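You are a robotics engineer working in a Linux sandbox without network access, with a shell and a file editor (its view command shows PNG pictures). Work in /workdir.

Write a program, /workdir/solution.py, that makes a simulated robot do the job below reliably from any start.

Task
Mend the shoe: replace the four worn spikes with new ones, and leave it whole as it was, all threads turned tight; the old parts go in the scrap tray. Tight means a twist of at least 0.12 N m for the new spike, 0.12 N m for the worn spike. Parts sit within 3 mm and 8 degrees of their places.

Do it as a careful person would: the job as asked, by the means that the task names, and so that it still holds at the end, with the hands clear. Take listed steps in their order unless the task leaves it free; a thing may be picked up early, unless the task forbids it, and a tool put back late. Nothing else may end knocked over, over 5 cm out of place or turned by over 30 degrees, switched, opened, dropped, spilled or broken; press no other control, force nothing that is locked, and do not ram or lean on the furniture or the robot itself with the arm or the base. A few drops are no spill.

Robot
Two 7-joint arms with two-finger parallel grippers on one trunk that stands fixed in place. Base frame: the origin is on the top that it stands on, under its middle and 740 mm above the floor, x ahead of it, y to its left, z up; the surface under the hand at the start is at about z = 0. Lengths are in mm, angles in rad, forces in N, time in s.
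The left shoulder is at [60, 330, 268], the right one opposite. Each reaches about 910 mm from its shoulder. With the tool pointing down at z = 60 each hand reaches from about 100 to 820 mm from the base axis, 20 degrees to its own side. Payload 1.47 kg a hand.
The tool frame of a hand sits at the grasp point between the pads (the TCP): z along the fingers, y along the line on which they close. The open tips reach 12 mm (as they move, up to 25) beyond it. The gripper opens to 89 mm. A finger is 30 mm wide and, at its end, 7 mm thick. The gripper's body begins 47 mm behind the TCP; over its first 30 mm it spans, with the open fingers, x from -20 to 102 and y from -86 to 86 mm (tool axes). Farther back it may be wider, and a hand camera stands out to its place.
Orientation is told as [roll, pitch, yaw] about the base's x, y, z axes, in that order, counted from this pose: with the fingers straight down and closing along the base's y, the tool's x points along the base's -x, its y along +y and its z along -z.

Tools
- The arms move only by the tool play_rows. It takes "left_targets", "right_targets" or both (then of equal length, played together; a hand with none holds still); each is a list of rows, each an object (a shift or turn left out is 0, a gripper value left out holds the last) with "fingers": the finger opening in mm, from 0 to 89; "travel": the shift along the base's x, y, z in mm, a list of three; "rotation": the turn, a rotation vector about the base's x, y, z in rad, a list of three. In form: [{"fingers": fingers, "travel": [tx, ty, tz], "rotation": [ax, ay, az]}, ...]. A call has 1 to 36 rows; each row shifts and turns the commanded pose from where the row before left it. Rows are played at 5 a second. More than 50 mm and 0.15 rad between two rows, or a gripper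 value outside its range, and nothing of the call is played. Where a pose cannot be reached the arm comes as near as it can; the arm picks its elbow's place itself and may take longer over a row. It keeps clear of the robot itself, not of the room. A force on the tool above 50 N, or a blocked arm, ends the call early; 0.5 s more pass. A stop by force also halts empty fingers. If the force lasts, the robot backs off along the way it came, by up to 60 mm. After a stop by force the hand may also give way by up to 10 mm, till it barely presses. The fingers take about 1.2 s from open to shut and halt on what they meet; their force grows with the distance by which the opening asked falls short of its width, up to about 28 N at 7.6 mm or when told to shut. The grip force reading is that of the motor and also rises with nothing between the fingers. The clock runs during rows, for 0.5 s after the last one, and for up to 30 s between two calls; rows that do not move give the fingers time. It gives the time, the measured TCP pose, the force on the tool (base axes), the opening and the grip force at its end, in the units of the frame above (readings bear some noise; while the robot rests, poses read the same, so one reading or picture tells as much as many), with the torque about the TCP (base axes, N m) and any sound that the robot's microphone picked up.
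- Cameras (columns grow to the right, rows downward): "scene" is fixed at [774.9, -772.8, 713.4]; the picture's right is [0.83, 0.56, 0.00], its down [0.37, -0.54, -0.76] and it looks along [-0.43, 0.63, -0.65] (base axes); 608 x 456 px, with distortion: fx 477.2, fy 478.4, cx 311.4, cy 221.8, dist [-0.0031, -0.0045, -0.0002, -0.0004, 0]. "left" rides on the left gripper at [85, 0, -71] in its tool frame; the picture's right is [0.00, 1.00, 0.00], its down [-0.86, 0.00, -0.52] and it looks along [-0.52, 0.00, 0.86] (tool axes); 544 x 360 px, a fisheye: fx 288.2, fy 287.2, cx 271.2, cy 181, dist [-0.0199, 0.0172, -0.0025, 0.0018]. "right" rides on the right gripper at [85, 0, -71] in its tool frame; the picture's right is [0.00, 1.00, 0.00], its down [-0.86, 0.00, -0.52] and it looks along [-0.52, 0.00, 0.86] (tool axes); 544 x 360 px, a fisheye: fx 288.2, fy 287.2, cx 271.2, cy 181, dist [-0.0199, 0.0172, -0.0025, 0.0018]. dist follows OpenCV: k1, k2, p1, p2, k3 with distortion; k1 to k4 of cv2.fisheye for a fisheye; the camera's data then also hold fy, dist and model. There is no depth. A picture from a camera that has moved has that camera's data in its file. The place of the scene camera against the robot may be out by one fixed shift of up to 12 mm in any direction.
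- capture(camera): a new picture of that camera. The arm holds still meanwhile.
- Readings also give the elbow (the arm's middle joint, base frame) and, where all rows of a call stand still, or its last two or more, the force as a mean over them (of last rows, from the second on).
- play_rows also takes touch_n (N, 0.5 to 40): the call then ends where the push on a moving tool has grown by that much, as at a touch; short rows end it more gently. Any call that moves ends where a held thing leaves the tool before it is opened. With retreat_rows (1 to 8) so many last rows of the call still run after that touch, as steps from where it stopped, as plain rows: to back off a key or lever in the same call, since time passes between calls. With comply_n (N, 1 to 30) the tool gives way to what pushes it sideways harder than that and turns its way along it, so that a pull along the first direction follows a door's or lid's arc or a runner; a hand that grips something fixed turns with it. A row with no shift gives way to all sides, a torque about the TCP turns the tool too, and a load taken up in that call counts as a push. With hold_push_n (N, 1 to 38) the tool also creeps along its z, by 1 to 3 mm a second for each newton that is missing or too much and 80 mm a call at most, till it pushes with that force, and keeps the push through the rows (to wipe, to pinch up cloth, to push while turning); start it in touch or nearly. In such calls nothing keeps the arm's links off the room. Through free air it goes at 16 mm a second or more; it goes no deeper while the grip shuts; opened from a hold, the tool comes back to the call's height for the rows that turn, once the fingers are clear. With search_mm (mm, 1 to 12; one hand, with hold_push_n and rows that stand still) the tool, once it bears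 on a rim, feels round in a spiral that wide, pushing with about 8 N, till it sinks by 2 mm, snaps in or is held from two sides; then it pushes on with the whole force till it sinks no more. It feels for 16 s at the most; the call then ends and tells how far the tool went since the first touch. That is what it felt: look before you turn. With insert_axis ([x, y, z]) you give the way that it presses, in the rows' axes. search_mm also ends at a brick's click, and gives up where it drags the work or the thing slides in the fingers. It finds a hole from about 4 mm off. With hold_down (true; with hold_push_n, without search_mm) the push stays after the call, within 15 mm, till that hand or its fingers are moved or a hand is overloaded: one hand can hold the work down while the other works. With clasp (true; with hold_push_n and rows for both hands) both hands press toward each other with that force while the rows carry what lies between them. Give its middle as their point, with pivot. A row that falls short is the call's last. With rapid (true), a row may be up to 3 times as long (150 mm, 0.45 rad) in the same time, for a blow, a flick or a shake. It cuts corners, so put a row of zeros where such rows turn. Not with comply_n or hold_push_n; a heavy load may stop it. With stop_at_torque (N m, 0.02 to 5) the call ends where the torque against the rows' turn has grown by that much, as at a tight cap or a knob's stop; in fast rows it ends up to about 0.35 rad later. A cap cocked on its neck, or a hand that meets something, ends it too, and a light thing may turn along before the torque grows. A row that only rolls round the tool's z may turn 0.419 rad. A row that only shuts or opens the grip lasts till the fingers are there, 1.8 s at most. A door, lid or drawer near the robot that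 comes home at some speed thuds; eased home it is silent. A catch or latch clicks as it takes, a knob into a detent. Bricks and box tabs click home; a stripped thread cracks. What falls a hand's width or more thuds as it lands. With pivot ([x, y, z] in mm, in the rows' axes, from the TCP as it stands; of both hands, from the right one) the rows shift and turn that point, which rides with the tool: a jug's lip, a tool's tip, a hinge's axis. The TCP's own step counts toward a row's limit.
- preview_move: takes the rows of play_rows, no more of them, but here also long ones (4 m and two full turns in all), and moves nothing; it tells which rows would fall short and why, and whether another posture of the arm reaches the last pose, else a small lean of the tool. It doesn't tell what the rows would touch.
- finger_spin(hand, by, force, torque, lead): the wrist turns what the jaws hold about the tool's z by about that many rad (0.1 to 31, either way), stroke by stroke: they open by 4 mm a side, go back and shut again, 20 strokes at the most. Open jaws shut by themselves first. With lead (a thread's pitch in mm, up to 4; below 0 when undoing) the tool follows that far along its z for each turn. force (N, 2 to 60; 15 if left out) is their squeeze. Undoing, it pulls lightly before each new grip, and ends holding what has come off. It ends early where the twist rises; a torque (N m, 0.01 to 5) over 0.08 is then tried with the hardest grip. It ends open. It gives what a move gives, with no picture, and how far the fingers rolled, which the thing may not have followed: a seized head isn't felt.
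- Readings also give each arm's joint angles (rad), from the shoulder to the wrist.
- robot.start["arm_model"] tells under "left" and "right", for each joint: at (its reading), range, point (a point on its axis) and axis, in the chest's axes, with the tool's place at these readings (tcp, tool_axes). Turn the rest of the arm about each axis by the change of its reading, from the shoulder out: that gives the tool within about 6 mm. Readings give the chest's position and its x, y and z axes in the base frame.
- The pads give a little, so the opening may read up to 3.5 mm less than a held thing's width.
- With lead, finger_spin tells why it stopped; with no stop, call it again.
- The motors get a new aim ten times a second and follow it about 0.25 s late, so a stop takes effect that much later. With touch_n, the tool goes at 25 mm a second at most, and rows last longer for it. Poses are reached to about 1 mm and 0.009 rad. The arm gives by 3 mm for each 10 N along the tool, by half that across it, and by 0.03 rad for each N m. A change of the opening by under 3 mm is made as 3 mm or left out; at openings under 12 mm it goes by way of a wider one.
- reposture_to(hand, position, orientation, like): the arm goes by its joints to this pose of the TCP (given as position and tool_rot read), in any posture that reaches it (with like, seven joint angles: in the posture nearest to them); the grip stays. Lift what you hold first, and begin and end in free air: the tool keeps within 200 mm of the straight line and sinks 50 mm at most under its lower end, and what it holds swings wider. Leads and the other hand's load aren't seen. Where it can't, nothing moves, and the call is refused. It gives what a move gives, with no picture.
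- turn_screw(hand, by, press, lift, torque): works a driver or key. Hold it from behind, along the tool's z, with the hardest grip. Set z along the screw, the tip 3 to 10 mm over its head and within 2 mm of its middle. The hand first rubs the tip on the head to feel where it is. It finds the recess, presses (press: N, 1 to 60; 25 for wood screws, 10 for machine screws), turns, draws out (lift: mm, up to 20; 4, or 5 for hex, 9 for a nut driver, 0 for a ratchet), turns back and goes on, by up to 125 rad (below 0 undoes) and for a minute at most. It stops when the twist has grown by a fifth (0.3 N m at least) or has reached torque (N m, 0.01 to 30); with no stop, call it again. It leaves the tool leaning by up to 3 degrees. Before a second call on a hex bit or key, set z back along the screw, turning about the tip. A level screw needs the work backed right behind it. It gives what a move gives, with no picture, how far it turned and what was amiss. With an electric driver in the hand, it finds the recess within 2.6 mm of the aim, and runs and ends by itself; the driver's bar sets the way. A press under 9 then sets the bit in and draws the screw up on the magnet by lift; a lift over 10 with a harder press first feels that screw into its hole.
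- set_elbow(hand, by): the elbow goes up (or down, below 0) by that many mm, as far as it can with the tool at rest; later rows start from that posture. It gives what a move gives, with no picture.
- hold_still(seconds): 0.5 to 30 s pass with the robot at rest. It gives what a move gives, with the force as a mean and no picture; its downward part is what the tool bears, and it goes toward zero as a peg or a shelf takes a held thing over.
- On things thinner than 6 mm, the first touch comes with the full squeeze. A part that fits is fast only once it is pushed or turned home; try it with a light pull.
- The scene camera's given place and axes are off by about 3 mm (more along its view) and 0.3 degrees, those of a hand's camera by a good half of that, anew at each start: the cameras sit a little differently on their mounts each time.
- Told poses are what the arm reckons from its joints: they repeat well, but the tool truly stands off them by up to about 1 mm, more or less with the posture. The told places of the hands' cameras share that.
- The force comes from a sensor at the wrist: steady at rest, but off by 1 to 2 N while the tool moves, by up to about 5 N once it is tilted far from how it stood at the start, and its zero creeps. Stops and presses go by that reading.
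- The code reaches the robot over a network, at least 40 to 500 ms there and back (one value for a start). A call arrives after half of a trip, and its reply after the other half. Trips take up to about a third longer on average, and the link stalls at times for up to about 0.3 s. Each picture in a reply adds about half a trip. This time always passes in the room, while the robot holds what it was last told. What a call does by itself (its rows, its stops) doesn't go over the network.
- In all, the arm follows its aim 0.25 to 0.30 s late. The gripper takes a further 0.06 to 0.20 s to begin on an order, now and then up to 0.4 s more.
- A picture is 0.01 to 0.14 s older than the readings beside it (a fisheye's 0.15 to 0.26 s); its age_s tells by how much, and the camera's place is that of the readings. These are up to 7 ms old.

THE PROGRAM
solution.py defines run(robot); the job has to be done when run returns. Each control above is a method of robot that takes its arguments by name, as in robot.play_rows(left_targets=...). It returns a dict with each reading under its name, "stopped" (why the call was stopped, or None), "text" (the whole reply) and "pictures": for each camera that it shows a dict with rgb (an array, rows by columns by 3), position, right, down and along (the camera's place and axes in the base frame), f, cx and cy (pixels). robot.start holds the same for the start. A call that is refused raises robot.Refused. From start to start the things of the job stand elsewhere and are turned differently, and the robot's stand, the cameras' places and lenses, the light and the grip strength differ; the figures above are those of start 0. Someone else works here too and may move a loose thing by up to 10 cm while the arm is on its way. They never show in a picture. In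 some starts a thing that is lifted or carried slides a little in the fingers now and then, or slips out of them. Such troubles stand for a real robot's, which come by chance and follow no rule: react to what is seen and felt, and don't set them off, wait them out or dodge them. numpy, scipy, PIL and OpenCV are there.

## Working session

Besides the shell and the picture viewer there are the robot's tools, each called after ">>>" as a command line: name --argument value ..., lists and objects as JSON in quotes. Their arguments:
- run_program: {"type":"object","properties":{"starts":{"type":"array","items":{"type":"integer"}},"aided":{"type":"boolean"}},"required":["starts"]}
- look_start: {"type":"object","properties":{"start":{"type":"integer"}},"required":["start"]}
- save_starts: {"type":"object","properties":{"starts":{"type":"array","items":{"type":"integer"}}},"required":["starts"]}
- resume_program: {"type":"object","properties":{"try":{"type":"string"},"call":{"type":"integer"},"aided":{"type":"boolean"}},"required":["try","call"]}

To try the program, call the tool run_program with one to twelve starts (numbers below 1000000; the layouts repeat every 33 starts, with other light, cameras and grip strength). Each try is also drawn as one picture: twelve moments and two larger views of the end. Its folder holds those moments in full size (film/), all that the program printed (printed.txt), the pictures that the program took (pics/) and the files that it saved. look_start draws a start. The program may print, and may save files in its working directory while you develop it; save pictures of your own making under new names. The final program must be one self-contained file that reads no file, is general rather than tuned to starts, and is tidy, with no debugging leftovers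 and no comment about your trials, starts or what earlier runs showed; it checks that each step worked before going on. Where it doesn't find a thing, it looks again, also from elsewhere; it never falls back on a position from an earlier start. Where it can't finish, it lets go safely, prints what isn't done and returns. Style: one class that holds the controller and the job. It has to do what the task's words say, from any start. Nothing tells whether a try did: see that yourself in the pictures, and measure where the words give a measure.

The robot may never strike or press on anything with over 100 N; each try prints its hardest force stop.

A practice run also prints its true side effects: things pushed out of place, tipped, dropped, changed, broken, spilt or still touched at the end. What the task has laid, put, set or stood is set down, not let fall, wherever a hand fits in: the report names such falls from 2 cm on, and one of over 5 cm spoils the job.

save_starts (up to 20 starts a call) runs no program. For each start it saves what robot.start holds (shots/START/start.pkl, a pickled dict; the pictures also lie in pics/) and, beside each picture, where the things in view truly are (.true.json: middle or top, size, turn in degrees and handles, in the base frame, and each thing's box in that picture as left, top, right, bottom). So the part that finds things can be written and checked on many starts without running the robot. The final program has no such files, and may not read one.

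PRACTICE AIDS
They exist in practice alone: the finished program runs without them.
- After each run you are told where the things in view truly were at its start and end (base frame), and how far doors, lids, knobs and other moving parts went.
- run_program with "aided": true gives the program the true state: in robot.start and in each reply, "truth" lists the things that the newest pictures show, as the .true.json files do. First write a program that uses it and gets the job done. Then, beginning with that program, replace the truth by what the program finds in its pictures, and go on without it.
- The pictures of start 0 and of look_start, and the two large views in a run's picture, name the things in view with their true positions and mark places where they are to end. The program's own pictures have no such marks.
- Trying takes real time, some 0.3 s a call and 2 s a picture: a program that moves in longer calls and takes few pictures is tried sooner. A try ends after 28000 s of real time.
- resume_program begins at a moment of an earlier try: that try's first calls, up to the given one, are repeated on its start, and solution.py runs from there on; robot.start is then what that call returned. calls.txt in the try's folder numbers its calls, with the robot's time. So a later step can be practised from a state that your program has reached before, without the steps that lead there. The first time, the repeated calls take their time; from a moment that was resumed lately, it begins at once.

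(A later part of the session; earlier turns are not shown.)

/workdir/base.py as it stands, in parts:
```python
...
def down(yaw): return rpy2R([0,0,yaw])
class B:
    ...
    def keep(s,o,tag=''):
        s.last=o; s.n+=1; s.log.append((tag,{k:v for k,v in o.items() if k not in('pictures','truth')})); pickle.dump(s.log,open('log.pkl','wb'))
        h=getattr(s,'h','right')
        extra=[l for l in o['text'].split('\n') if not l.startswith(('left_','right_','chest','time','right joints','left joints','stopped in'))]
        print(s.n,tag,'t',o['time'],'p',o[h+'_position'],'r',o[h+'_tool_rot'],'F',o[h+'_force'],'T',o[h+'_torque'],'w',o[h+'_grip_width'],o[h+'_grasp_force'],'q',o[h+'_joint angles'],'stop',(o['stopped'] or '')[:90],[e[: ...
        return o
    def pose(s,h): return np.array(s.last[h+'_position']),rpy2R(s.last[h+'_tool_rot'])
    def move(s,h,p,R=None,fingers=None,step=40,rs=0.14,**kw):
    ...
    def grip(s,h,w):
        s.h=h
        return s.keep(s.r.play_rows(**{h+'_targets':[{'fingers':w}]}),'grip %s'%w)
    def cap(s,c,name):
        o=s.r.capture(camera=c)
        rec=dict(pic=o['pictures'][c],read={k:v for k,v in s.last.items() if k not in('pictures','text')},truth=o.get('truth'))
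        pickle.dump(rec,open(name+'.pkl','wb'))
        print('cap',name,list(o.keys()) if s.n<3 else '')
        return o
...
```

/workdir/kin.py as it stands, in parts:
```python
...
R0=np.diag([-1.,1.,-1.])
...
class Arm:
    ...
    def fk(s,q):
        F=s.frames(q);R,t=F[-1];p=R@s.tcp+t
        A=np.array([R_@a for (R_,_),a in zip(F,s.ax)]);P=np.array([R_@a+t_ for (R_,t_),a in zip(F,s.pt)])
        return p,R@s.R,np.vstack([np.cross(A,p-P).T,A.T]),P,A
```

```bash
cd /workdir; ls; cut -c1-260 runs/010_start0/printed.txt | grep -E '=====|CAUGHT|turn|truth' | head -80
```

```text
base.py
cam.py
e1.py
e2.py
e3.py
e4.py
e5.py
e6.py
kin.py
overlay.py
pics
runs
shape.py
sheet.py
shots
solution.py
start0
truth.py
v
===== 4 0 0
6 turn -2.1 {'hold_push_n': 5, 'pivot': [0.0, 0.0, -30.0]} t 101.7 p [475.8, -337.8, 167.9] r [-0.002, 0.0, 2.684] F [0.9, 1.2, 4.9] T [0.0, -0.07, -0.01] w 24.8 27.7 q [1.665, -1.208, -1.29, 2.236, -1.115, 1.553, 1.265] stop  []
    truth new spike [477.0, -338.0, 145.0] 62.0 0 [138.0, 153.0]
    truth new spike [475.0, -339.0, 152.0] 62.0 0 [145.0, 160.0]
===== 3 0 0
12 turn -2.1 {'hold_push_n': 5, 'pivot': [0.0, 0.0, -30.0]} t 116.1 p [475.0, -338.3, 167.7] r [-0.009, 0.009, 2.678] F [1.5, 0.3, 6.0] T [-0.04, -0.11, 0.0] w 24.4 27.7 q [1.613, -1.086, -1.314, 2.258, -1.045, 1.438, 1.225] stop  []
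    truth new spike [476.0, -338.0, 145.0] 44.0 1 [138.0, 153.0]
CAUGHT
    truth new spike [473.0, -338.0, 157.0] -156.0 0 [150.0, 165.0]
===== 2 0 0
20 turn -2.1 {'hold_push_n': 5, 'pivot': [0.0, 0.0, -30.0]} t 133.9 p [473.8, -339.2, 167.6] r [-0.003, 0.004, 2.686] F [-0.5, 0.3, 7.6] T [-0.01, -0.02, -0.01] w 24.4 28.1 q [1.566, -0.939, -1.337, 2.271, -0.944, 1.326, 1.15] stop  []
    truth new spike [475.0, -339.0, 145.0] 44.0 0 [138.0, 153.0]
    truth new spike [473.0, -340.0, 152.0] 44.0 0 [144.0, 159.0]
===== 0 2 0
26 turn -2.1 {'hold_push_n': 5, 'pivot': [0.0, 0.0, -30.0]} t 148.1 p [471.1, -336.2, 167.6] r [-0.002, 0.0, 2.681] F [-0.6, 1.4, 6.2] T [-0.02, -0.03, 0.0] w 24.4 27.9 q [1.527, -0.826, -1.342, 2.288, -0.853, 1.243, 1.101] stop  []
    truth new spike [472.0, -336.0, 145.0] 44.0 0 [138.0, 153.0]
    truth new spike [471.0, -337.0, 152.0] 44.0 0 [145.0, 160.0]
===== 1 0 0
32 turn -2.1 {'hold_push_n': 5, 'pivot': [0.0, 0.0, -30.0]} t 162.2 p [469.7, -338.6, 165.1] r [0.0, -0.005, 2.689] F [-4.0, -1.9, 3.4] T [-0.02, 0.13, 0.02] w 24.8 27.6 q [1.485, -0.726, -1.347, 2.302, -0.773, 1.173, 1.028] stop  []
    truth new spike [470.0, -339.0, 143.0] 43.0 0 [136.0, 150.0]
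CAUGHT
    truth new spike [471.0, -338.0, 154.0] -156.0 0 [147.0, 162.0]
===== 0 0 0.1
40 turn -2.1 {'hold_push_n': 5, 'pivot': [-0.2118580957956751, 2.9874999780229445, -29.850124958340775]} t 180.4 p [467.3, -337.9, 164.9] r [-0.007, 0.099, 2.686] F [-1.8, -0.5, 4.5] T [0.13, 0.05, 0.01] w 24.4 27.4 q [1.34, -0.63, -1.244, 2.405, -0.778, 1.021
    truth new spike [470.0, -339.0, 143.0] 45.0 0 [136.0, 150.0]
CAUGHT
    truth new spike [471.0, -338.0, 155.0] -153.0 1 [147.0, 162.0]
===== 0 0 0.2
48 turn -2.1 {'hold_push_n': 5, 'pivot': [-0.4215993755291355, 5.945149843801682, -29.40199733523725]} t 199.1 p [465.8, -337.1, 165.1] r [0.004, 0.192, 2.688] F [-2.3, -4.2, 4.3] T [0.08, 0.14, 0.27] w 24.1 27.5 q [1.175, -0.527, -1.105, 2.485, -0.766, 0.887,
    truth new spike [470.0, -339.0, 143.0] 49.0 0 [136.0, 150.0]
CAUGHT
    truth new spike [472.0, -339.0, 154.0] -151.0 0 [147.0, 162.0]
```

```bash
cd /workdir; cat base.py; echo ------; cat e6.py; echo ------; cat kin.py; echo ------; cat cam.py; echo ------; cat shape.py; echo -----; cat truth.py; echo ----; cat overlay.py
```

```text
import numpy as np, cv2, pickle, time
from scipy.spatial.transform import Rotation as Rot
R0=np.diag([-1.,1.,-1.])
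def rpy2R(r): return Rot.from_euler('xyz',r).as_matrix()@R0
def down(yaw): return rpy2R([0,0,yaw])
class B:
    def __init__(s,robot):
        s.r=robot; s.last=robot.start; s.n=0; s.log=[]
    def keep(s,o,tag=''):
        s.last=o; s.n+=1; s.log.append((tag,{k:v for k,v in o.items() if k not in('pictures','truth')})); pickle.dump(s.log,open('log.pkl','wb'))
        h=getattr(s,'h','right')
        extra=[l for l in o['text'].split('\n') if not l.startswith(('left_','right_','chest','time','right joints','left joints','stopped in'))]
        print(s.n,tag,'t',o['time'],'p',o[h+'_position'],'r',o[h+'_tool_rot'],'F',o[h+'_force'],'T',o[h+'_torque'],'w',o[h+'_grip_width'],o[h+'_grasp_force'],'q',o[h+'_joint angles'],'stop',(o['stopped'] or '')[:90],[e[:400] for e in extra])
        return o
    def pose(s,h): return np.array(s.last[h+'_position']),rpy2R(s.last[h+'_tool_rot'])
    def move(s,h,p,R=None,fingers=None,step=40,rs=0.14,**kw):
        s.h=h
        p0,Ra=s.pose(h)
        if R is None: R=Ra
        d=np.array(p,float)-p0; rv=Rot.from_matrix(R@Ra.T).as_rotvec()
        n=int(max(1,np.ceil(np.linalg.norm(d)/step),np.ceil(np.linalg.norm(rv)/rs)))
        row={'travel':(d/n).tolist(),'rotation':(rv/n).tolist()}
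        if fingers is not None: row['fingers']=fingers
        while n>0:
            k=min(n,36); n-=k
            o=s.keep(s.r.play_rows(**{h+'_targets':[row]*k},**kw),'move %s'%np.round(p,1))
            if o['stopped']: break
        return o
    def grip(s,h,w):
        s.h=h
        return s.keep(s.r.play_rows(**{h+'_targets':[{'fingers':w}]}),'grip %s'%w)
    def cap(s,c,name):
        o=s.r.capture(camera=c)
        rec=dict(pic=o['pictures'][c],read={k:v for k,v in s.last.items() if k not in('pictures','text')},truth=o.get('truth'))
        pickle.dump(rec,open(name+'.pkl','wb'))
        print('cap',name,list(o.keys()) if s.n<3 else '')
        return o
    def spin(s,h,**kw):
        s.h=h
        return s.keep(s.r.finger_spin(hand=h,**kw),'spin %s'%kw)
------
def tr(o,p):
    for t in o.get('truth') or []:
        if 'centre' in t and np.linalg.norm(np.array(t['centre'][:2])-p[:2])<25: print('    truth',t['name'],t['centre'],t['yaw'],t['tilt'],t['foot_top_z'])
def run(robot):
    b=B(robot); h='right'
    W=np.array([470.3,-338.9,140.])
    b.move(h,[470.3,-338.9,190],down(0.74),step=10)
    b.move(h,[470.3,-338.9,190],down(-1.5))
    def turn(a,n,**kw):
        return b.keep(robot.play_rows(right_targets=[{'rotation':[0,0,a/n]}]*n,**kw),'turn %s %s'%(a,kw))
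    for dx,dy,tilt in [(4,0,0),(3,0,0),(2,0,0),(0,2,0),(1,0,0),(0,0,0.1),(0,0,0.2)]:
        print('=====',dx,dy,tilt)
        R=Rot.from_euler('z',-1.5).as_matrix()@Rot.from_euler('y',tilt).as_matrix()@R0
        p=W+[dx,dy,0]; p[2]=139; p=p-R[:,2]*30
        b.move(h,p+[0,0,8],R); b.move(h,p+[0,0,4],R)
        b.move(h,p-[0,0,5],R,touch_n=3,step=1)
        z0=b.pose(h)[0]
        o=turn(-2.1,15,hold_push_n=5,pivot=(R[:,2]*30).tolist()); tr(b.cap(h,'x'),W)
        q=b.pose(h)[0]
        o=b.move(h,q+[0,0,5],touch_n=4,step=1)
        if o['stopped']:
            print('CAUGHT')
            b.keep(robot.play_rows(right_targets=[{'rotation':[0,0,0.14],'travel':[0,0,0.14*3/6.283]}]*20,pivot=(b.pose(h)[1][:,2]*30).tolist()),'undo')
            o=b.move(h,b.pose(h)[0]+[0,0,5],touch_n=4,step=1)
            if o['stopped']: print('still');break
        b.move(h,b.pose(h)[0]+[0,0,5]);tr(b.cap(h,'x'),W)
------
import numpy as np
from scipy.spatial.transform import Rotation as Rot
R0=np.diag([-1.,1.,-1.])
def rpy2R(r): return Rot.from_euler('xyz',r).as_matrix()@R0
def skew(a): return np.array([[0,-a[2],a[1]],[a[2],0,-a[0]],[-a[1],a[0],0]])
class Arm:
    def __init__(s,st,h):
        m=st['arm_model'][h]; C=np.array(st['chest axes']).T; c=np.array(st['chest position'])
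        s.at=np.array(m['at']); s.lim=np.array(m['range'])
        s.pt=np.array(m['point'])@C.T+c; s.ax=np.array(m['axis'])@C.T; s.ax/=np.linalg.norm(s.ax,axis=1)[:,None]
        s.tcp=C@m['tcp']+c; s.R=C@np.array(m['tool_axes']).T
        s.K=np.array([skew(a) for a in s.ax])
    def frames(s,q):
        R=np.eye(3);t=np.zeros(3);out=[]
        for i in range(7):
            d=q[i]-s.at[i];Q=np.eye(3)+np.sin(d)*s.K[i]+(1-np.cos(d))*s.K[i]@s.K[i]
            t=t+R@(s.pt[i]-Q@s.pt[i]);R=R@Q;out.append((R,t))
        return out
    def fk(s,q):
        F=s.frames(q);R,t=F[-1];p=R@s.tcp+t
        A=np.array([R_@a for (R_,_),a in zip(F,s.ax)]);P=np.array([R_@a+t_ for (R_,t_),a in zip(F,s.pt)])
        return p,R@s.R,np.vstack([np.cross(A,p-P).T,A.T]),P,A
------
import numpy as np, cv2, pickle, json
def proj(c,P):
    P=np.asarray(P,float); d=P-np.asarray(c['position'])
    x=d@np.asarray(c['right']);y=d@np.asarray(c['down']);z=d@np.asarray(c['along'])
    k=c['dist']
    if c['model']=='fisheye':
        r=np.hypot(x,y)+1e-9; t=np.arctan2(r,z); t2=t*t
        s=t*(1+t2*(k[0]+t2*(k[1]+t2*(k[2]+t2*k[3]))))/r
        a,b=x*s,y*s
    else:
        z=np.where(z<1,1,z);a=x/z;b=y/z;r2=a*a+b*b;s=1+r2*(k[0]+r2*(k[1]+r2*k[4]))
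        a,b=a*s+2*k[2]*a*b+k[3]*(r2+2*a*a),b*s+k[2]*(r2+2*b*b)+2*k[3]*a*b
    return np.stack([c['cx']+c['f']*a,c['cy']+c['fy']*b],-1)
def shoepose(th):
    W=np.array([t['centre'] for t in th if t['name']=='worn spike']);yaw=[t['yaw'] for t in th if t['name']=='worn spike'][0]
    a=np.radians(yaw);u=np.array([np.cos(a),np.sin(a)])
    heel=W[np.argmax(W[:,:2]@u),:2]
    return heel,a
def ray(c,uv):
    uv=np.asarray(uv,float).reshape(-1,1,2);K=np.array([[c['f'],0,c['cx']],[0,c['fy'],c['cy']],[0,0,1]])
    n=(cv2.fisheye.undistortPoints(uv,K,np.array(c['dist'])) if c['model']=='fisheye' else cv2.undistortPoints(uv,K,np.array(c['dist']))).reshape(-1,2)
    d=n[:,:1]*c['right']+n[:,1:]*c['down']+c['along'];return d/np.linalg.norm(d,axis=1)[:,None]
def rect(c,o,u,v,ur,vr,res,grid=20):
    g=np.stack(np.meshgrid(np.arange(ur[0],ur[1],res),np.arange(vr[1],vr[0],-res)),-1)
    uv=proj(c,np.array(o)+g[...,:1]*u+g[...,1:]*v).astype(np.float32)
    im=cv2.remap(c['rgb'][...,::-1].copy(),uv[...,0],uv[...,1],cv2.INTER_CUBIC)
    if grid:
        for x in range(int(np.ceil(ur[0]/grid))*grid,int(ur[1]),grid):
            for y in range(int(np.ceil(vr[0]/grid))*grid,int(vr[1]),grid):
                cv2.circle(im,(int(round((x-ur[0])/res)),int(round((vr[1]-y)/res))),3 if x%(5*grid)==0 and y%(5*grid)==0 else 1,(0,255,0),-1)
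    return im
------
import numpy as np
MIR=-1
CAPS=[(0,(0,0,-268),(0,0,-120),47),(0,(-40,0,-240),(-85,0,-240),22),
(1,(0,0,-120),(0,0,-20),46),(1,(0,-10,0),(0,30,0),51),
(2,(0,75,0),(0,75,105),51),(2,(0,75,105),(0,0,110),49),(2,(0,0,110),(0,0,200),46),
(3,(0,0,200),(52,0,280),45),(3,(52,-15,293),(52,15,293),46),
(4,(52,-65,293),(-20,-65,365),46),(4,(-20,-65,365),(-25,0,370),44),(4,(-25,0,370),(-25,0,480),40),
(5,(-25,0,480),(-25,-55,570),40),(5,(-25,-55,570),(-25,-55,635),40),
(6,(-25,0,635),(-101,0,625),45),(6,(-101,0,625),(-101,0,720),42)]
def T(x,y,z): return (-101-x,-y,882.5+z)
CAPS+=[(7,T(0,0,-150),T(0,0,-120),40),(7,T(88,0,-76),T(88,0,-76),20),(7,T(88,0,-76),T(30,0,-112),8),(7,T(-42,0,-105),T(-42,0,-85),20),(7,T(0,-32,-67),T(0,32,-67),22),(7,T(0,-27,-95),T(0,27,-95),30),(7,T(0,-52,-142),T(0,52,-142),10)]
POLE=[((0,0,0),(0,0,30),45),((0,0,100),(0,0,700),18),((-70,0,100),(50,0,100),28)]
-----
import json,pickle
def things(s):
    th={}
    for c in ['scene','left','right']:
        for t in json.load(open(f'shots/{s}/pics/000_{c}.true.json'))['things']:
            th.setdefault((t['name'],tuple(t.get('centre',t.get('top')))),t)
    return list(th.values())
if __name__=='__main__':
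  import sys
  for s in map(int,sys.argv[1:]):
    th=things(s)
    d=pickle.load(open(f'shots/{s}/start.pkl','rb'))
    print('==',s,s%33,d['left_position'],d['right_position'],d['pictures']['scene']['position'])
    for n in ['new spike','scrap tray','spike block']:
        L=[t for t in th if t['name']==n and t['centre'][2]<100]
        print('  ',n,[(*[int(x) for x in t['centre']],int(t['yaw']))+((t['tilt'],) if t.get('tilt') else ()) for t in L])
----
import sys,pickle,numpy as np,cv2,importlib
from kin import *; from cam import proj
import shape
def caps(st,h,q):
    A=Arm(st,h);F=A.frames(np.array(q));Z=A.frames(np.zeros(7));sh=A.pt[0];out=[]
    for l,a,b,r in shape.CAPS:
        P=[]
        for p in (a,b):
            p=np.array(p,float)*[1,getattr(shape,'MIR',1) if h=='left' else 1,1]+sh
            if l>0:
                Rz,tz=Z[l-1];R,t=F[l-1];p=R@(Rz.T@(p-tz))+t
            P.append(p)
        out.append((P[0],P[1],r,l))
    return out
S=np.random.RandomState(0).randn(600,3);S/=np.linalg.norm(S,axis=1)[:,None]
COL=[(0,0,255),(0,200,0),(255,0,0),(0,200,255),(255,0,255),(255,255,0),(0,100,255),(0,255,120)]
def draw(c,C,k=1.5):
    im=cv2.resize(c['rgb'][...,::-1].copy(),None,fx=k,fy=k,interpolation=cv2.INTER_CUBIC)
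    for l in range(8):
        m=np.zeros(im.shape[:2],np.uint8)
        for a,b,r,ll in C:
            if ll!=l: continue
            P=np.vstack([np.array(a)+S*r,np.array(b)+S*r])
            if ((P-c['position'])@c['along']).min()<30: continue
            uv=((proj(c,P)+.5)*k-.5).astype(np.int32); cv2.fillConvexPoly(m,cv2.convexHull(uv),255)
        cv2.drawContours(im,cv2.findContours(m,cv2.RETR_LIST,cv2.CHAIN_APPROX_NONE)[0],-1,COL[l],1)
    return im
if __name__=='__main__':
    out=[]
    for s in sys.argv[1:]:
        if s.isdigit():
            st=pickle.load(open(f'shots/{s}/start.pkl','rb'));c=st['pictures']['scene'];rd=st
        else:
            st=pickle.load(open(f'shots/0/start.pkl','rb'));d=pickle.load(open(s,'rb'));c=d['pic'];rd=d['read']
        C=sum((caps(st,h,rd[h+'_joint angles']) for h in('left','right')),[])+[(a,b,r,0) for a,b,r in shape.POLE]
        out.append(draw(c,C))
    H=max(o.shape[0] for o in out);W=max(o.shape[1] for o in out)
    out=[np.pad(o,((0,H-o.shape[0]),(0,W-o.shape[1]),(0,0))) for o in out]
    cv2.imwrite('v/a.png',np.vstack([np.hstack(out[i:i+2]) for i in range(0,len(out),2)]))
```

```bash
cd /workdir; cat sheet.py; python sheet.py v/a.png 3 1.0 $(for s in 0 7 13 20 22 25 29 30 28; do echo shots/$s/pics/000_scene.png; done); ls runs/004_start0 runs/005_start0 | head -60
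```

```text
import sys, cv2, numpy as np
def sheet(files, out, cols=3, scale=1.0):
    ims=[cv2.imread(f) for f in files]
    ims=[cv2.resize(i,None,fx=scale,fy=scale,interpolation=cv2.INTER_AREA if scale<1 else cv2.INTER_CUBIC) for i in ims]
    h=max(i.shape[0] for i in ims); w=max(i.shape[1] for i in ims)
    rows=(len(ims)+cols-1)//cols
    S=np.zeros((rows*h,cols*w,3),np.uint8)
    for k,(i,f) in enumerate(zip(ims,files)):
        i=i.copy(); cv2.putText(i,f[-28:],(3,12),0,0.4,(0,255,255),1)
        S[k//cols*h:k//cols*h+i.shape[0],k%cols*w:k%cols*w+i.shape[1]]=i
    cv2.imwrite(out,S)
if __name__=='__main__':
    sheet(sys.argv[4:],sys.argv[1],int(sys.argv[2]),float(sys.argv[3]))
runs/004_start0:
a1.pkl
a2.pkl
a3.pkl
a4.pkl
a5.pkl
a6.pkl
a7.pkl
a8.pkl
calls.txt
film
film.png
pics
printed.txt
solution.py

runs/005_start0:
b1.pkl
b2.pkl
b30.pkl
b31.pkl
b4.pkl
b5.pkl
calls.txt
film
film.png
pics
printed.txt
solution.py
```

View /workdir/v/a.png

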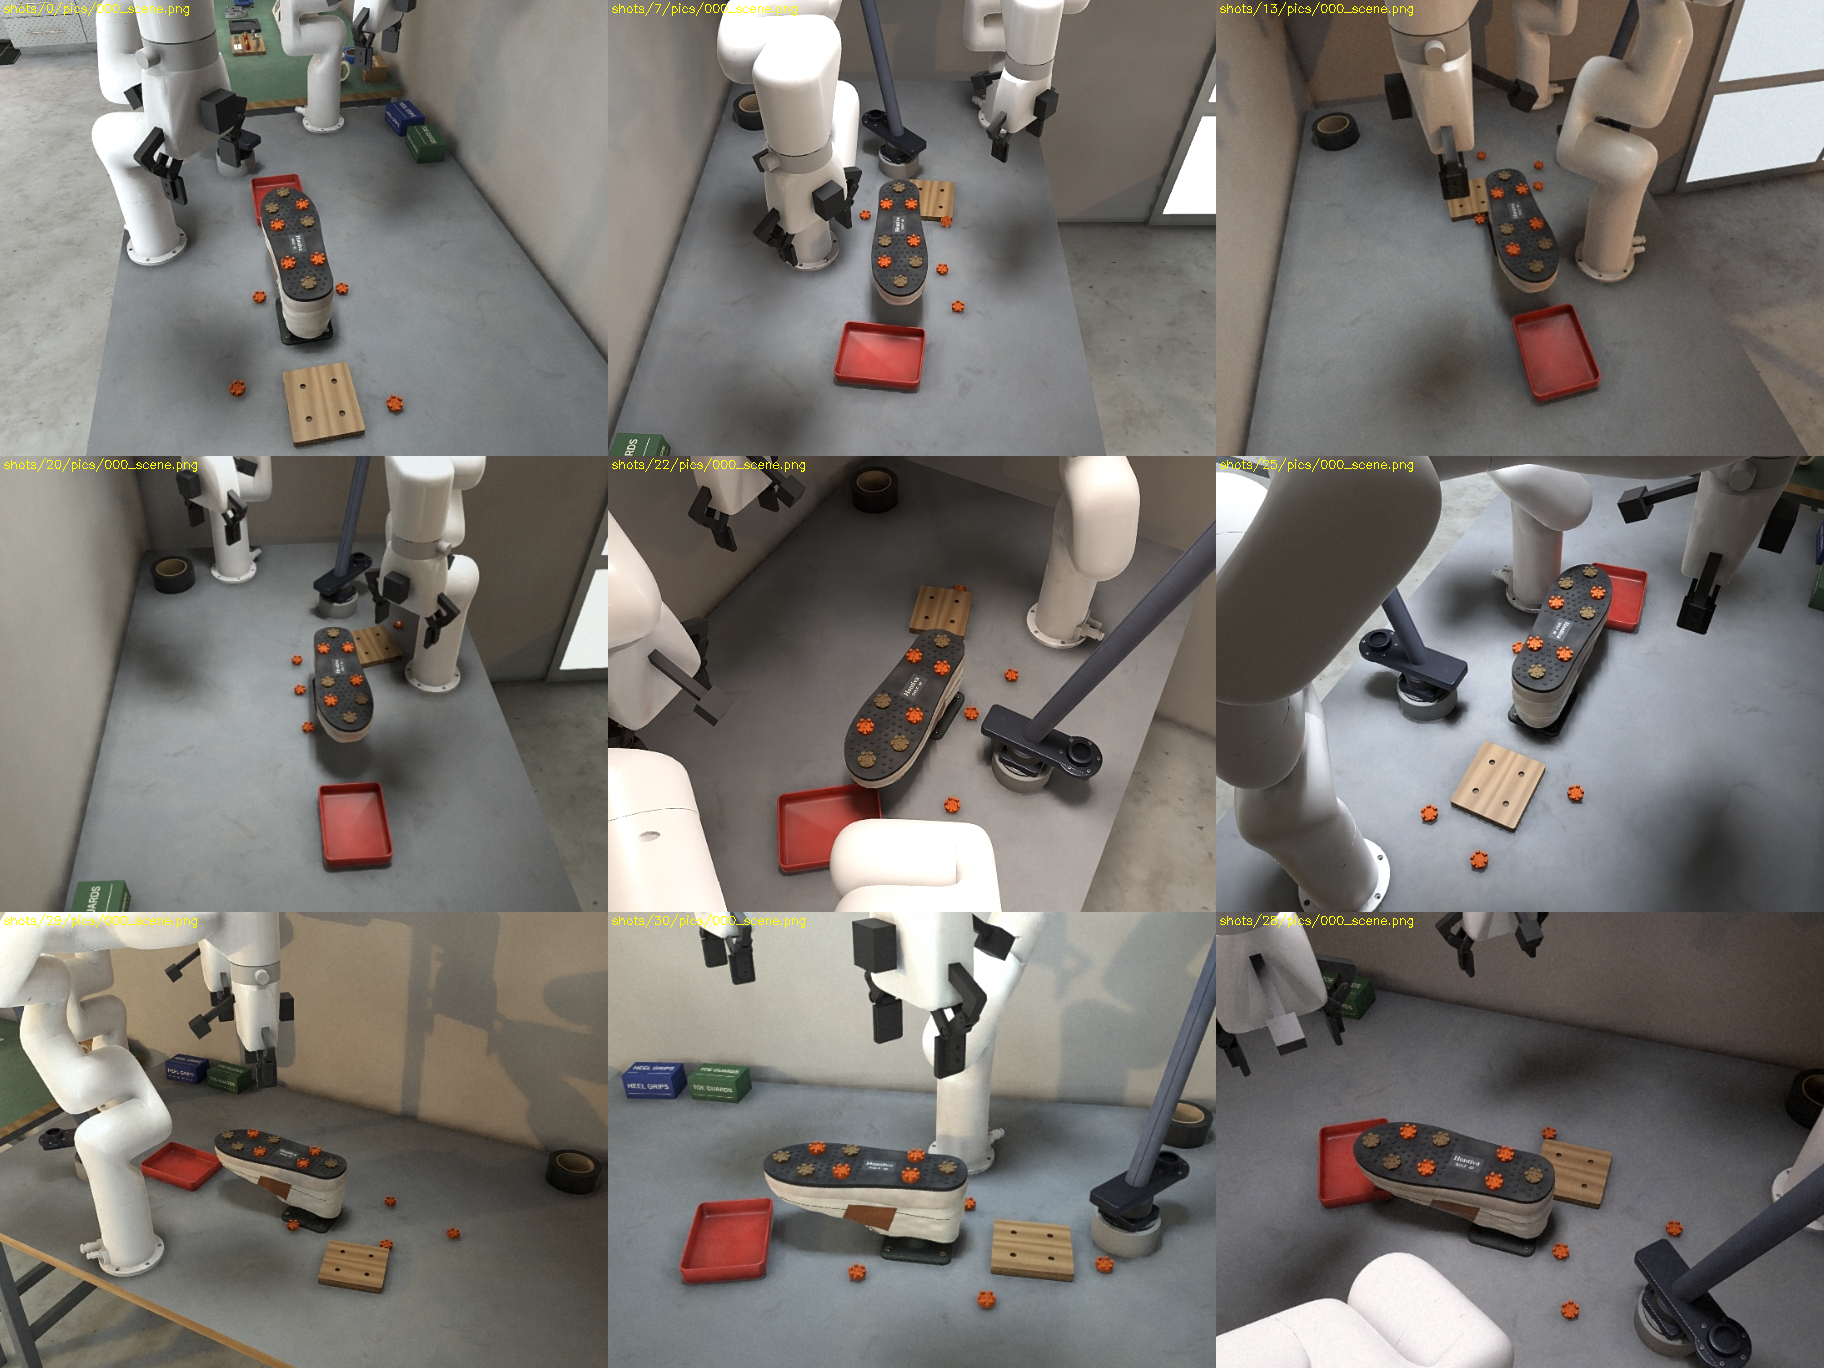

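```bash
cd /workdir; cut -c1-200 runs/010_start0/printed.txt | grep -v truth | grep -v '^cap' | head -40; cat runs/010_start0/calls.txt | sed -n 36,50p | cut -c1-200
```

```text
1 move [ 470.3 -338.9  190. ] t 89.8 p [470.3, -337.9, 190.5] r [0.005, 0.004, 0.738] F [-0.1, 0.1, -0.2] T [0.0, -0.01, -0.01] w 24.8 27.9 q [1.906, -1.712, -1.031, 2.176, -1.363, 2.094, -2.922] stop
2 move [ 470.3 -338.9  190. ] t 93.8 p [470.5, -340.4, 190.0] r [-0.007, -0.002, -1.496] F [-0.3, 0.2, -0.1] T [-0.04, -0.03, 0.0] w 24.8 28.2 q [1.81, -1.548, -1.115, 2.187, -1.272, 1.929, -0.731] st
===== 4 0 0
3 move [ 474.3 -338.9  177. ] t 94.7 p [474.2, -338.1, 177.1] r [0.002, 0.003, -1.494] F [-0.2, 0.3, -0.3] T [-0.05, -0.02, 0.0] w 24.8 27.4 q [1.805, -1.562, -1.145, 2.201, -1.302, 1.902, -0.735] sto
4 move [ 474.3 -338.9  173. ] t 95.6 p [473.7, -339.5, 172.7] r [0.002, 0.004, -1.503] F [-0.2, 0.3, -0.2] T [-0.05, -0.02, 0.01] w 24.8 28.0 q [1.798, -1.567, -1.155, 2.21, -1.311, 1.895, -0.731] sto
5 move [ 474.3 -338.9  164. ] t 98.0 p [475.1, -338.7, 168.1] r [-0.002, -0.009, -1.503] F [-0.3, 0.3, 0.2] T [-0.03, -0.02, 0.01] w 24.8 28.1 q [1.801, -1.559, -1.169, 2.211, -1.318, 1.89, -0.728] st
6 turn -2.1 {'hold_push_n': 5, 'pivot': [0.0, 0.0, -30.0]} t 101.7 p [475.8, -337.8, 167.9] r [-0.002, 0.0, 2.684] F [0.9, 1.2, 4.9] T [0.0, -0.07, -0.01] w 24.8 27.7 q [1.665, -1.208, -1.29, 2.236, -
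7 move [ 475.8 -337.8  172.9] t 103.7 p [474.6, -338.7, 169.9] r [-0.002, 0.0, 2.683] F [0.0, -0.1, -0.3] T [0.01, 0.0, 0.0] w 24.8 27.5 q [1.66, -1.204, -1.285, 2.236, -1.11, 1.555, 1.264] stop  []
8 move [ 474.6 -338.7  174.9] t 104.6 p [474.5, -338.5, 174.8] r [-0.002, 0.0, 2.683] F [-0.1, -0.2, -0.4] T [0.02, -0.01, -0.01] w 24.8 28.0 q [1.658, -1.199, -1.274, 2.231, -1.098, 1.562, 1.26] stop
===== 3 0 0
9 move [ 473.3 -338.9  177. ] t 108.8 p [472.9, -338.9, 176.3] r [0.002, -0.003, -1.503] F [-0.3, -0.3, -0.4] T [0.03, -0.04, 0.0] w 24.4 27.6 q [1.756, -1.456, -1.189, 2.215, -1.246, 1.801, -0.752] s
10 move [ 473.3 -338.9  173. ] t 109.7 p [473.2, -338.9, 173.4] r [0.002, -0.004, -1.496] F [0.0, -0.2, -0.4] T [0.03, 0.0, 0.0] w 24.4 27.7 q [1.752, -1.457, -1.196, 2.218, -1.251, 1.798, -0.759] sto
11 move [ 473.3 -338.9  164. ] t 112.3 p [473.7, -338.7, 167.7] r [0.002, -0.004, -1.496] F [-0.5, 0.4, 0.4] T [-0.05, -0.04, 0.0] w 24.4 28.3 q [1.756, -1.475, -1.204, 2.224, -1.269, 1.799, -0.756] s
12 turn -2.1 {'hold_push_n': 5, 'pivot': [0.0, 0.0, -30.0]} t 116.1 p [475.0, -338.3, 167.7] r [-0.009, 0.009, 2.678] F [1.5, 0.3, 6.0] T [-0.04, -0.11, 0.0] w 24.4 27.7 q [1.613, -1.086, -1.314, 2.25
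13 move [ 475.  -338.3  172.7] t 117.6 p [474.1, -339.3, 167.6] r [-0.009, 0.0, 2.683] F [0.2, 0.0, 0.2] T [-0.04, -0.02, 0.0] w 24.4 28.1 q [1.611, -1.086, -1.316, 2.255, -1.037, 1.442, 1.213] stop s
CAUGHT
14 undo t 122.3 p [474.0, -338.4, 169.4] r [0.0, 0.0, -0.803] F [0.0, 0.2, -0.3] T [-0.02, 0.01, -0.01] w 24.4 27.7 q [1.751, -1.454, -1.208, 2.218, -1.253, 1.784, -1.456] stop  []
15 move [ 474.  -338.4  174.4] t 124.0 p [473.7, -338.4, 174.3] r [0.0, 0.0, -0.806] F [0.1, 0.3, -0.5] T [-0.05, 0.02, 0.0] w 24.4 27.8 q [1.752, -1.447, -1.199, 2.213, -1.241, 1.787, -1.454] stop  [
16 move [ 473.7 -338.4  179.3] t 124.9 p [473.5, -338.6, 179.7] r [0.0, 0.0, -0.806] F [-0.1, 0.2, -0.2] T [-0.01, 0.0, 0.0] w 24.4 27.4 q [1.754, -1.438, -1.189, 2.206, -1.23, 1.792, -1.454] stop  []
===== 2 0 0
17 move [ 472.3 -338.9  177. ] t 126.9 p [472.6, -338.2, 177.0] r [-0.004, -0.003, -1.494] F [-0.1, -0.3, -0.1] T [0.04, 0.0, -0.01] w 24.4 27.6 q [1.721, -1.363, -1.22, 2.217, -1.19, 1.719, -0.787] s
18 move [ 472.3 -338.9  173. ] t 127.9 p [472.3, -339.0, 172.7] r [0.004, 0.0, -1.501] F [-0.3, 0.2, -0.4] T [-0.02, -0.03, -0.01] w 24.4 27.8 q [1.712, -1.368, -1.227, 2.229, -1.201, 1.707, -0.78] st
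19 move [ 472.3 -338.9  164. ] t 130.2 p [472.1, -339.1, 167.6] r [0.004, 0.0, -1.499] F [-0.1, -0.1, 0.2] T [0.03, -0.01, 0.0] w 24.4 27.7 q [1.707, -1.372, -1.237, 2.239, -1.21, 1.696, -0.782] stop 
20 turn -2.1 {'hold_push_n': 5, 'pivot': [0.0, 0.0, -30.0]} t 133.9 p [473.8, -339.2, 167.6] r [-0.003, 0.004, 2.686] F [-0.5, 0.3, 7.6] T [-0.01, -0.02, -0.01] w 24.4 28.1 q [1.566, -0.939, -1.337, 2
21 move [ 473.8 -339.2  172.6] t 136.1 p [472.4, -339.5, 168.4] r [-0.003, 0.004, 2.686] F [-0.2, 0.1, -0.4] T [-0.01, -0.03, -0.01] w 24.4 28.1 q [1.559, -0.937, -1.332, 2.274, -0.939, 1.326, 1.147] 
22 move [ 472.4 -339.5  173.4] t 137.0 p [472.5, -339.4, 173.6] r [-0.005, 0.004, 2.686] F [-0.4, 0.3, -0.1] T [-0.04, -0.04, 0.0] w 24.4 27.6 q [1.553, -0.934, -1.318, 2.269, -0.929, 1.335, 1.143] st
===== 0 2 0
23 move [ 470.3 -336.9  177. ] t 140.9 p [470.8, -336.2, 177.6] r [0.005, 0.0, -1.503] F [-0.1, -0.4, -0.4] T [0.05, -0.01, -0.01] w 24.4 28.2 q [1.682, -1.286, -1.237, 2.236, -1.147, 1.641, -0.798] s
24 move [ 470.3 -336.9  173. ] t 141.9 p [470.1, -336.9, 172.4] r [-0.002, -0.003, -1.496] F [-0.2, 0.1, 0.0] T [-0.02, -0.03, 0.0] w 24.4 27.7 q [1.684, -1.286, -1.25, 2.239, -1.152, 1.639, -0.803] s
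25 move [ 470.3 -336.9  164. ] t 144.4 p [470.6, -336.6, 167.7] r [-0.002, -0.003, -1.505] F [-0.2, 0.0, 0.1] T [0.02, 0.01, -0.01] w 24.4 27.7 q [1.684, -1.285, -1.262, 2.244, -1.157, 1.627, -0.794] 
26 turn -2.1 {'hold_push_n': 5, 'pivot': [0.0, 0.0, -30.0]} t 148.1 p [471.1, -336.2, 167.6] r [-0.002, 0.0, 2.681] F [-0.6, 1.4, 6.2] T [-0.02, -0.03, 0.0] w 24.4 27.9 q [1.527, -0.826, -1.342, 2.288
27 move [ 471.1 -336.2  172.6] t 150.1 p [470.5, -336.9, 169.5] r [-0.002, 0.0, 2.681] F [-0.3, 0.1, -0.5] T [-0.01, -0.04, -0.01] w 24.4 27.7 q [1.52, -0.822, -1.333, 2.288, -0.848, 1.246, 1.098] sto
28 move [ 470.5 -336.9  174.5] t 151.0 p [470.1, -336.8, 174.7] r [-0.002, 0.0, 2.681] F [-0.3, -0.4, -0.6] T [0.06, -0.05, -0.01] w 24.4 27.9 q [1.515, -0.822, -1.319, 2.281, -0.838, 1.258, 1.093] st
===== 1 0 0
29 move [ 471.3 -338.9  177. ] t 155.2 p [472.3, -338.7, 176.4] r [0.002, 0.002, -1.503] F [0.0, 0.1, -0.3] T [-0.02, 0.01, 0.0] w 24.4 27.7 q [1.655, -1.211, -1.264, 2.236, -1.101, 1.573, -0.833] sto
30 move [ 471.3 -338.9  173. ] t 156.1 p [471.2, -339.4, 173.0] r [0.002, 0.002, -1.496] F [-0.5, 0.0, 0.0] T [0.0, -0.06, -0.01] w 24.4 27.7 q [1.651, -1.215, -1.269, 2.243, -1.107, 1.569, -0.838] st
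31 move [ 471.3 -338.9  164. ] t 158.4 p [469.8, -339.1, 166.5] r [-0.005, 0.0, -1.496] F [-3.4, -1.7, 0.9] T [-0.04, 0.01, 0.0] w 24.8 27.9 q [1.651, -1.213, -1.285, 2.251, -1.114, 1.56, -0.836] stop
32 turn -2.1 {'hold_push_n': 5, 'pivot': [0.0, 0.0, -30.0]} t 162.2 p [469.7, -338.6, 165.1] r [0.0, -0.005, 2.689] F [-4.0, -1.9, 3.4] T [-0.02, 0.13, 0.02] w 24.8 27.6 q [1.485, -0.726, -1.347, 2.30
33 move [ 469.7 -338.6  170.1] t 163.6 p [469.9, -338.6, 165.1] r [0.003, -0.009, 2.686] F [-3.3, -1.5, 1.1] T [0.02, 0.01, -0.03] w 24.8 28.4 q [1.491, -0.721, -1.351, 2.297, -0.768, 1.176, 1.028] st
CAUGHT
36 82.1 s play_rows
37 82.3 s capture
38 88.5 s play_rows
39 88.7 s capture
40 89.8 s play_rows
41 93.8 s play_rows
42 94.7 s play_rows
43 95.6 s play_rows
44 98.0 s play_rows
45 101.7 s play_rows
46 101.9 s capture
47 103.7 s play_rows
48 104.6 s play_rows
49 104.8 s capture
50 108.8 s play_rows
```

```bash
cd /workdir; cat > e7.py <<'EOF'
def tr(o,p):
    for t in o.get('truth') or []:
        if 'centre' in t and np.linalg.norm(np.array(t['centre'][:2])-p[:2])<25: print('    truth',t['name'],t['centre'],t['yaw'],t['tilt'],t['foot_top_z'])
def run(robot):
    b=B(robot); h='right'; b.h=h
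    W=np.array([469.6,-338.9,140.])
    b.move(h,[470.3,-338.9,190],down(0.74),step=10)
    b.move(h,[470.3,-338.9,190],down(-1.2))
    def rows(r,tag,**kw): return b.keep(robot.play_rows(right_targets=r,**kw),'%s %s'%(tag,kw))
    def turn(a,n,lead=3,**kw):
        return rows([{'rotation':[0,0,a/n],'travel':[0,0,a/n*lead/6.283]}]*n,'turn %s/%s'%(a,n),**kw)
    R=down(-1.2)
    for dx,dy in [(3,0),(0,-4),(0,0)]:
        print('=====',dx,dy)
        p=W+[dx,dy,0]; p[2]=169
        b.move(h,p+[0,0,5],R)
        b.move(h,p-[0,0,5],R,touch_n=3,step=1)
        rows([{}]*2,'search',hold_push_n=8,search_mm=5)
        o=turn(-2.1,8,lead=0,hold_push_n=5); tr(b.cap(h,'x'),W)
        o=rows([{'travel':[0,0,1]}]*4+[{}]*2,'pull')
        if dx==0 and dy==0: break
        turn(2.8,10); b.move(h,b.pose(h)[0]+[0,0,6])
    rows([{'travel':[0,0,-1]}]*2,'relax')
    for k in range(6):
        rows([{'fingers':33}]+[{'rotation':[0,0,0.35]}]*6+[{'fingers':0}],'regrip')
        o=turn(-2.1,14,stop_at_torque=0.15); tr(b.cap(h,'x'),W)
        if o['stopped']: break
    rows([{'fingers':33}]+[{'rotation':[0,0,0.3]}]*3+[{'fingers':0}],'regrip')
    print('=== undo steps')
    for k in range(6): turn(0.04,2,lead=0)
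    tr(b.cap(h,'x'),W)
    print('=== tighten steps')
    for k in range(22): turn(-0.05,2,lead=0)
    tr(b.cap(h,'x'),W)
    print('=== undo steps')
    for k in range(8): turn(0.04,2,lead=0)
    tr(b.cap(h,'x'),W)
    b.grip(h,40); b.move(h,b.pose(h)[0]+[0,0,40])
    a=np.radians(-45);M=np.array([[np.cos(a),-np.sin(a)],[np.sin(a),np.cos(a)]])
    for s in [(-50,25),(-150,25)]:
        print('=== site',s)
        P=np.r_[W[:2]+M@s,164]
        b.move(h,P+[0,0,40],down(-2.4)); b.move(h,P); b.grip(h,0); tr(b.cap(h,'x'),P)
        for k in range(7): turn(0.02,2,lead=0)
        tr(b.cap(h,'x'),P)
        b.grip(h,40); b.move(h,P+[0,0,40])
    b.move(h,P+[0,0,140])
    from scipy.spatial.transform import Rotation as Rot
    st=pickle.load(open('/workdir/shots/0/start.pkl','rb')) if False else None
    A=Arm(ST,h)
    for dq in ([0.4,0,-0.3,0,0,0,0.5],[-0.5,0.1,0.6,0.1,0.3,0,-2.5]):
        q=np.array(b.last['right_joint angles'])+dq
        p,Rq=A.fk(q)[:2]; rpy=Rot.from_matrix(Rq@R0).as_euler('xyz')
        print('want',np.round(q,3),p)
        if p[2]<250: continue
        try: b.keep(robot.reposture_to(hand=h,position=p.tolist(),orientation=rpy.tolist(),like=q.tolist()),'rep')
        except robot.Refused as e: print('refused',e)
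    q=np.array(b.last['right_joint angles']);p,Rq,J=A.fk(q)[:3]
    for k in range(20):
        pp,RR,J=A.fk(q)[:3];n=np.linalg.svd(J)[2][-1];n*=np.sign(n[0]) if k==0 else np.sign(n@n0);n0=n;q=q+0.03*n
    pp,RR=A.fk(q)[:2];print('null want',np.round(q,3),pp)
    b.keep(robot.reposture_to(hand=h,position=pp.tolist(),orientation=Rot.from_matrix(RR@R0).as_euler('xyz').tolist(),like=q.tolist()),'rep')
EOF
python - <<'EOF'
import pickle
st=pickle.load(open('shots/0/start.pkl','rb'))
ST={k:st[k] for k in ['arm_model','chest axes','chest position']}
open('solution.py','w').write(open('base.py').read()+open('kin.py').read()+'\nST='+repr(ST)+'\n'+open('e7.py').read())
EOF
python -c "import solution"
```

```text
(no output)
```

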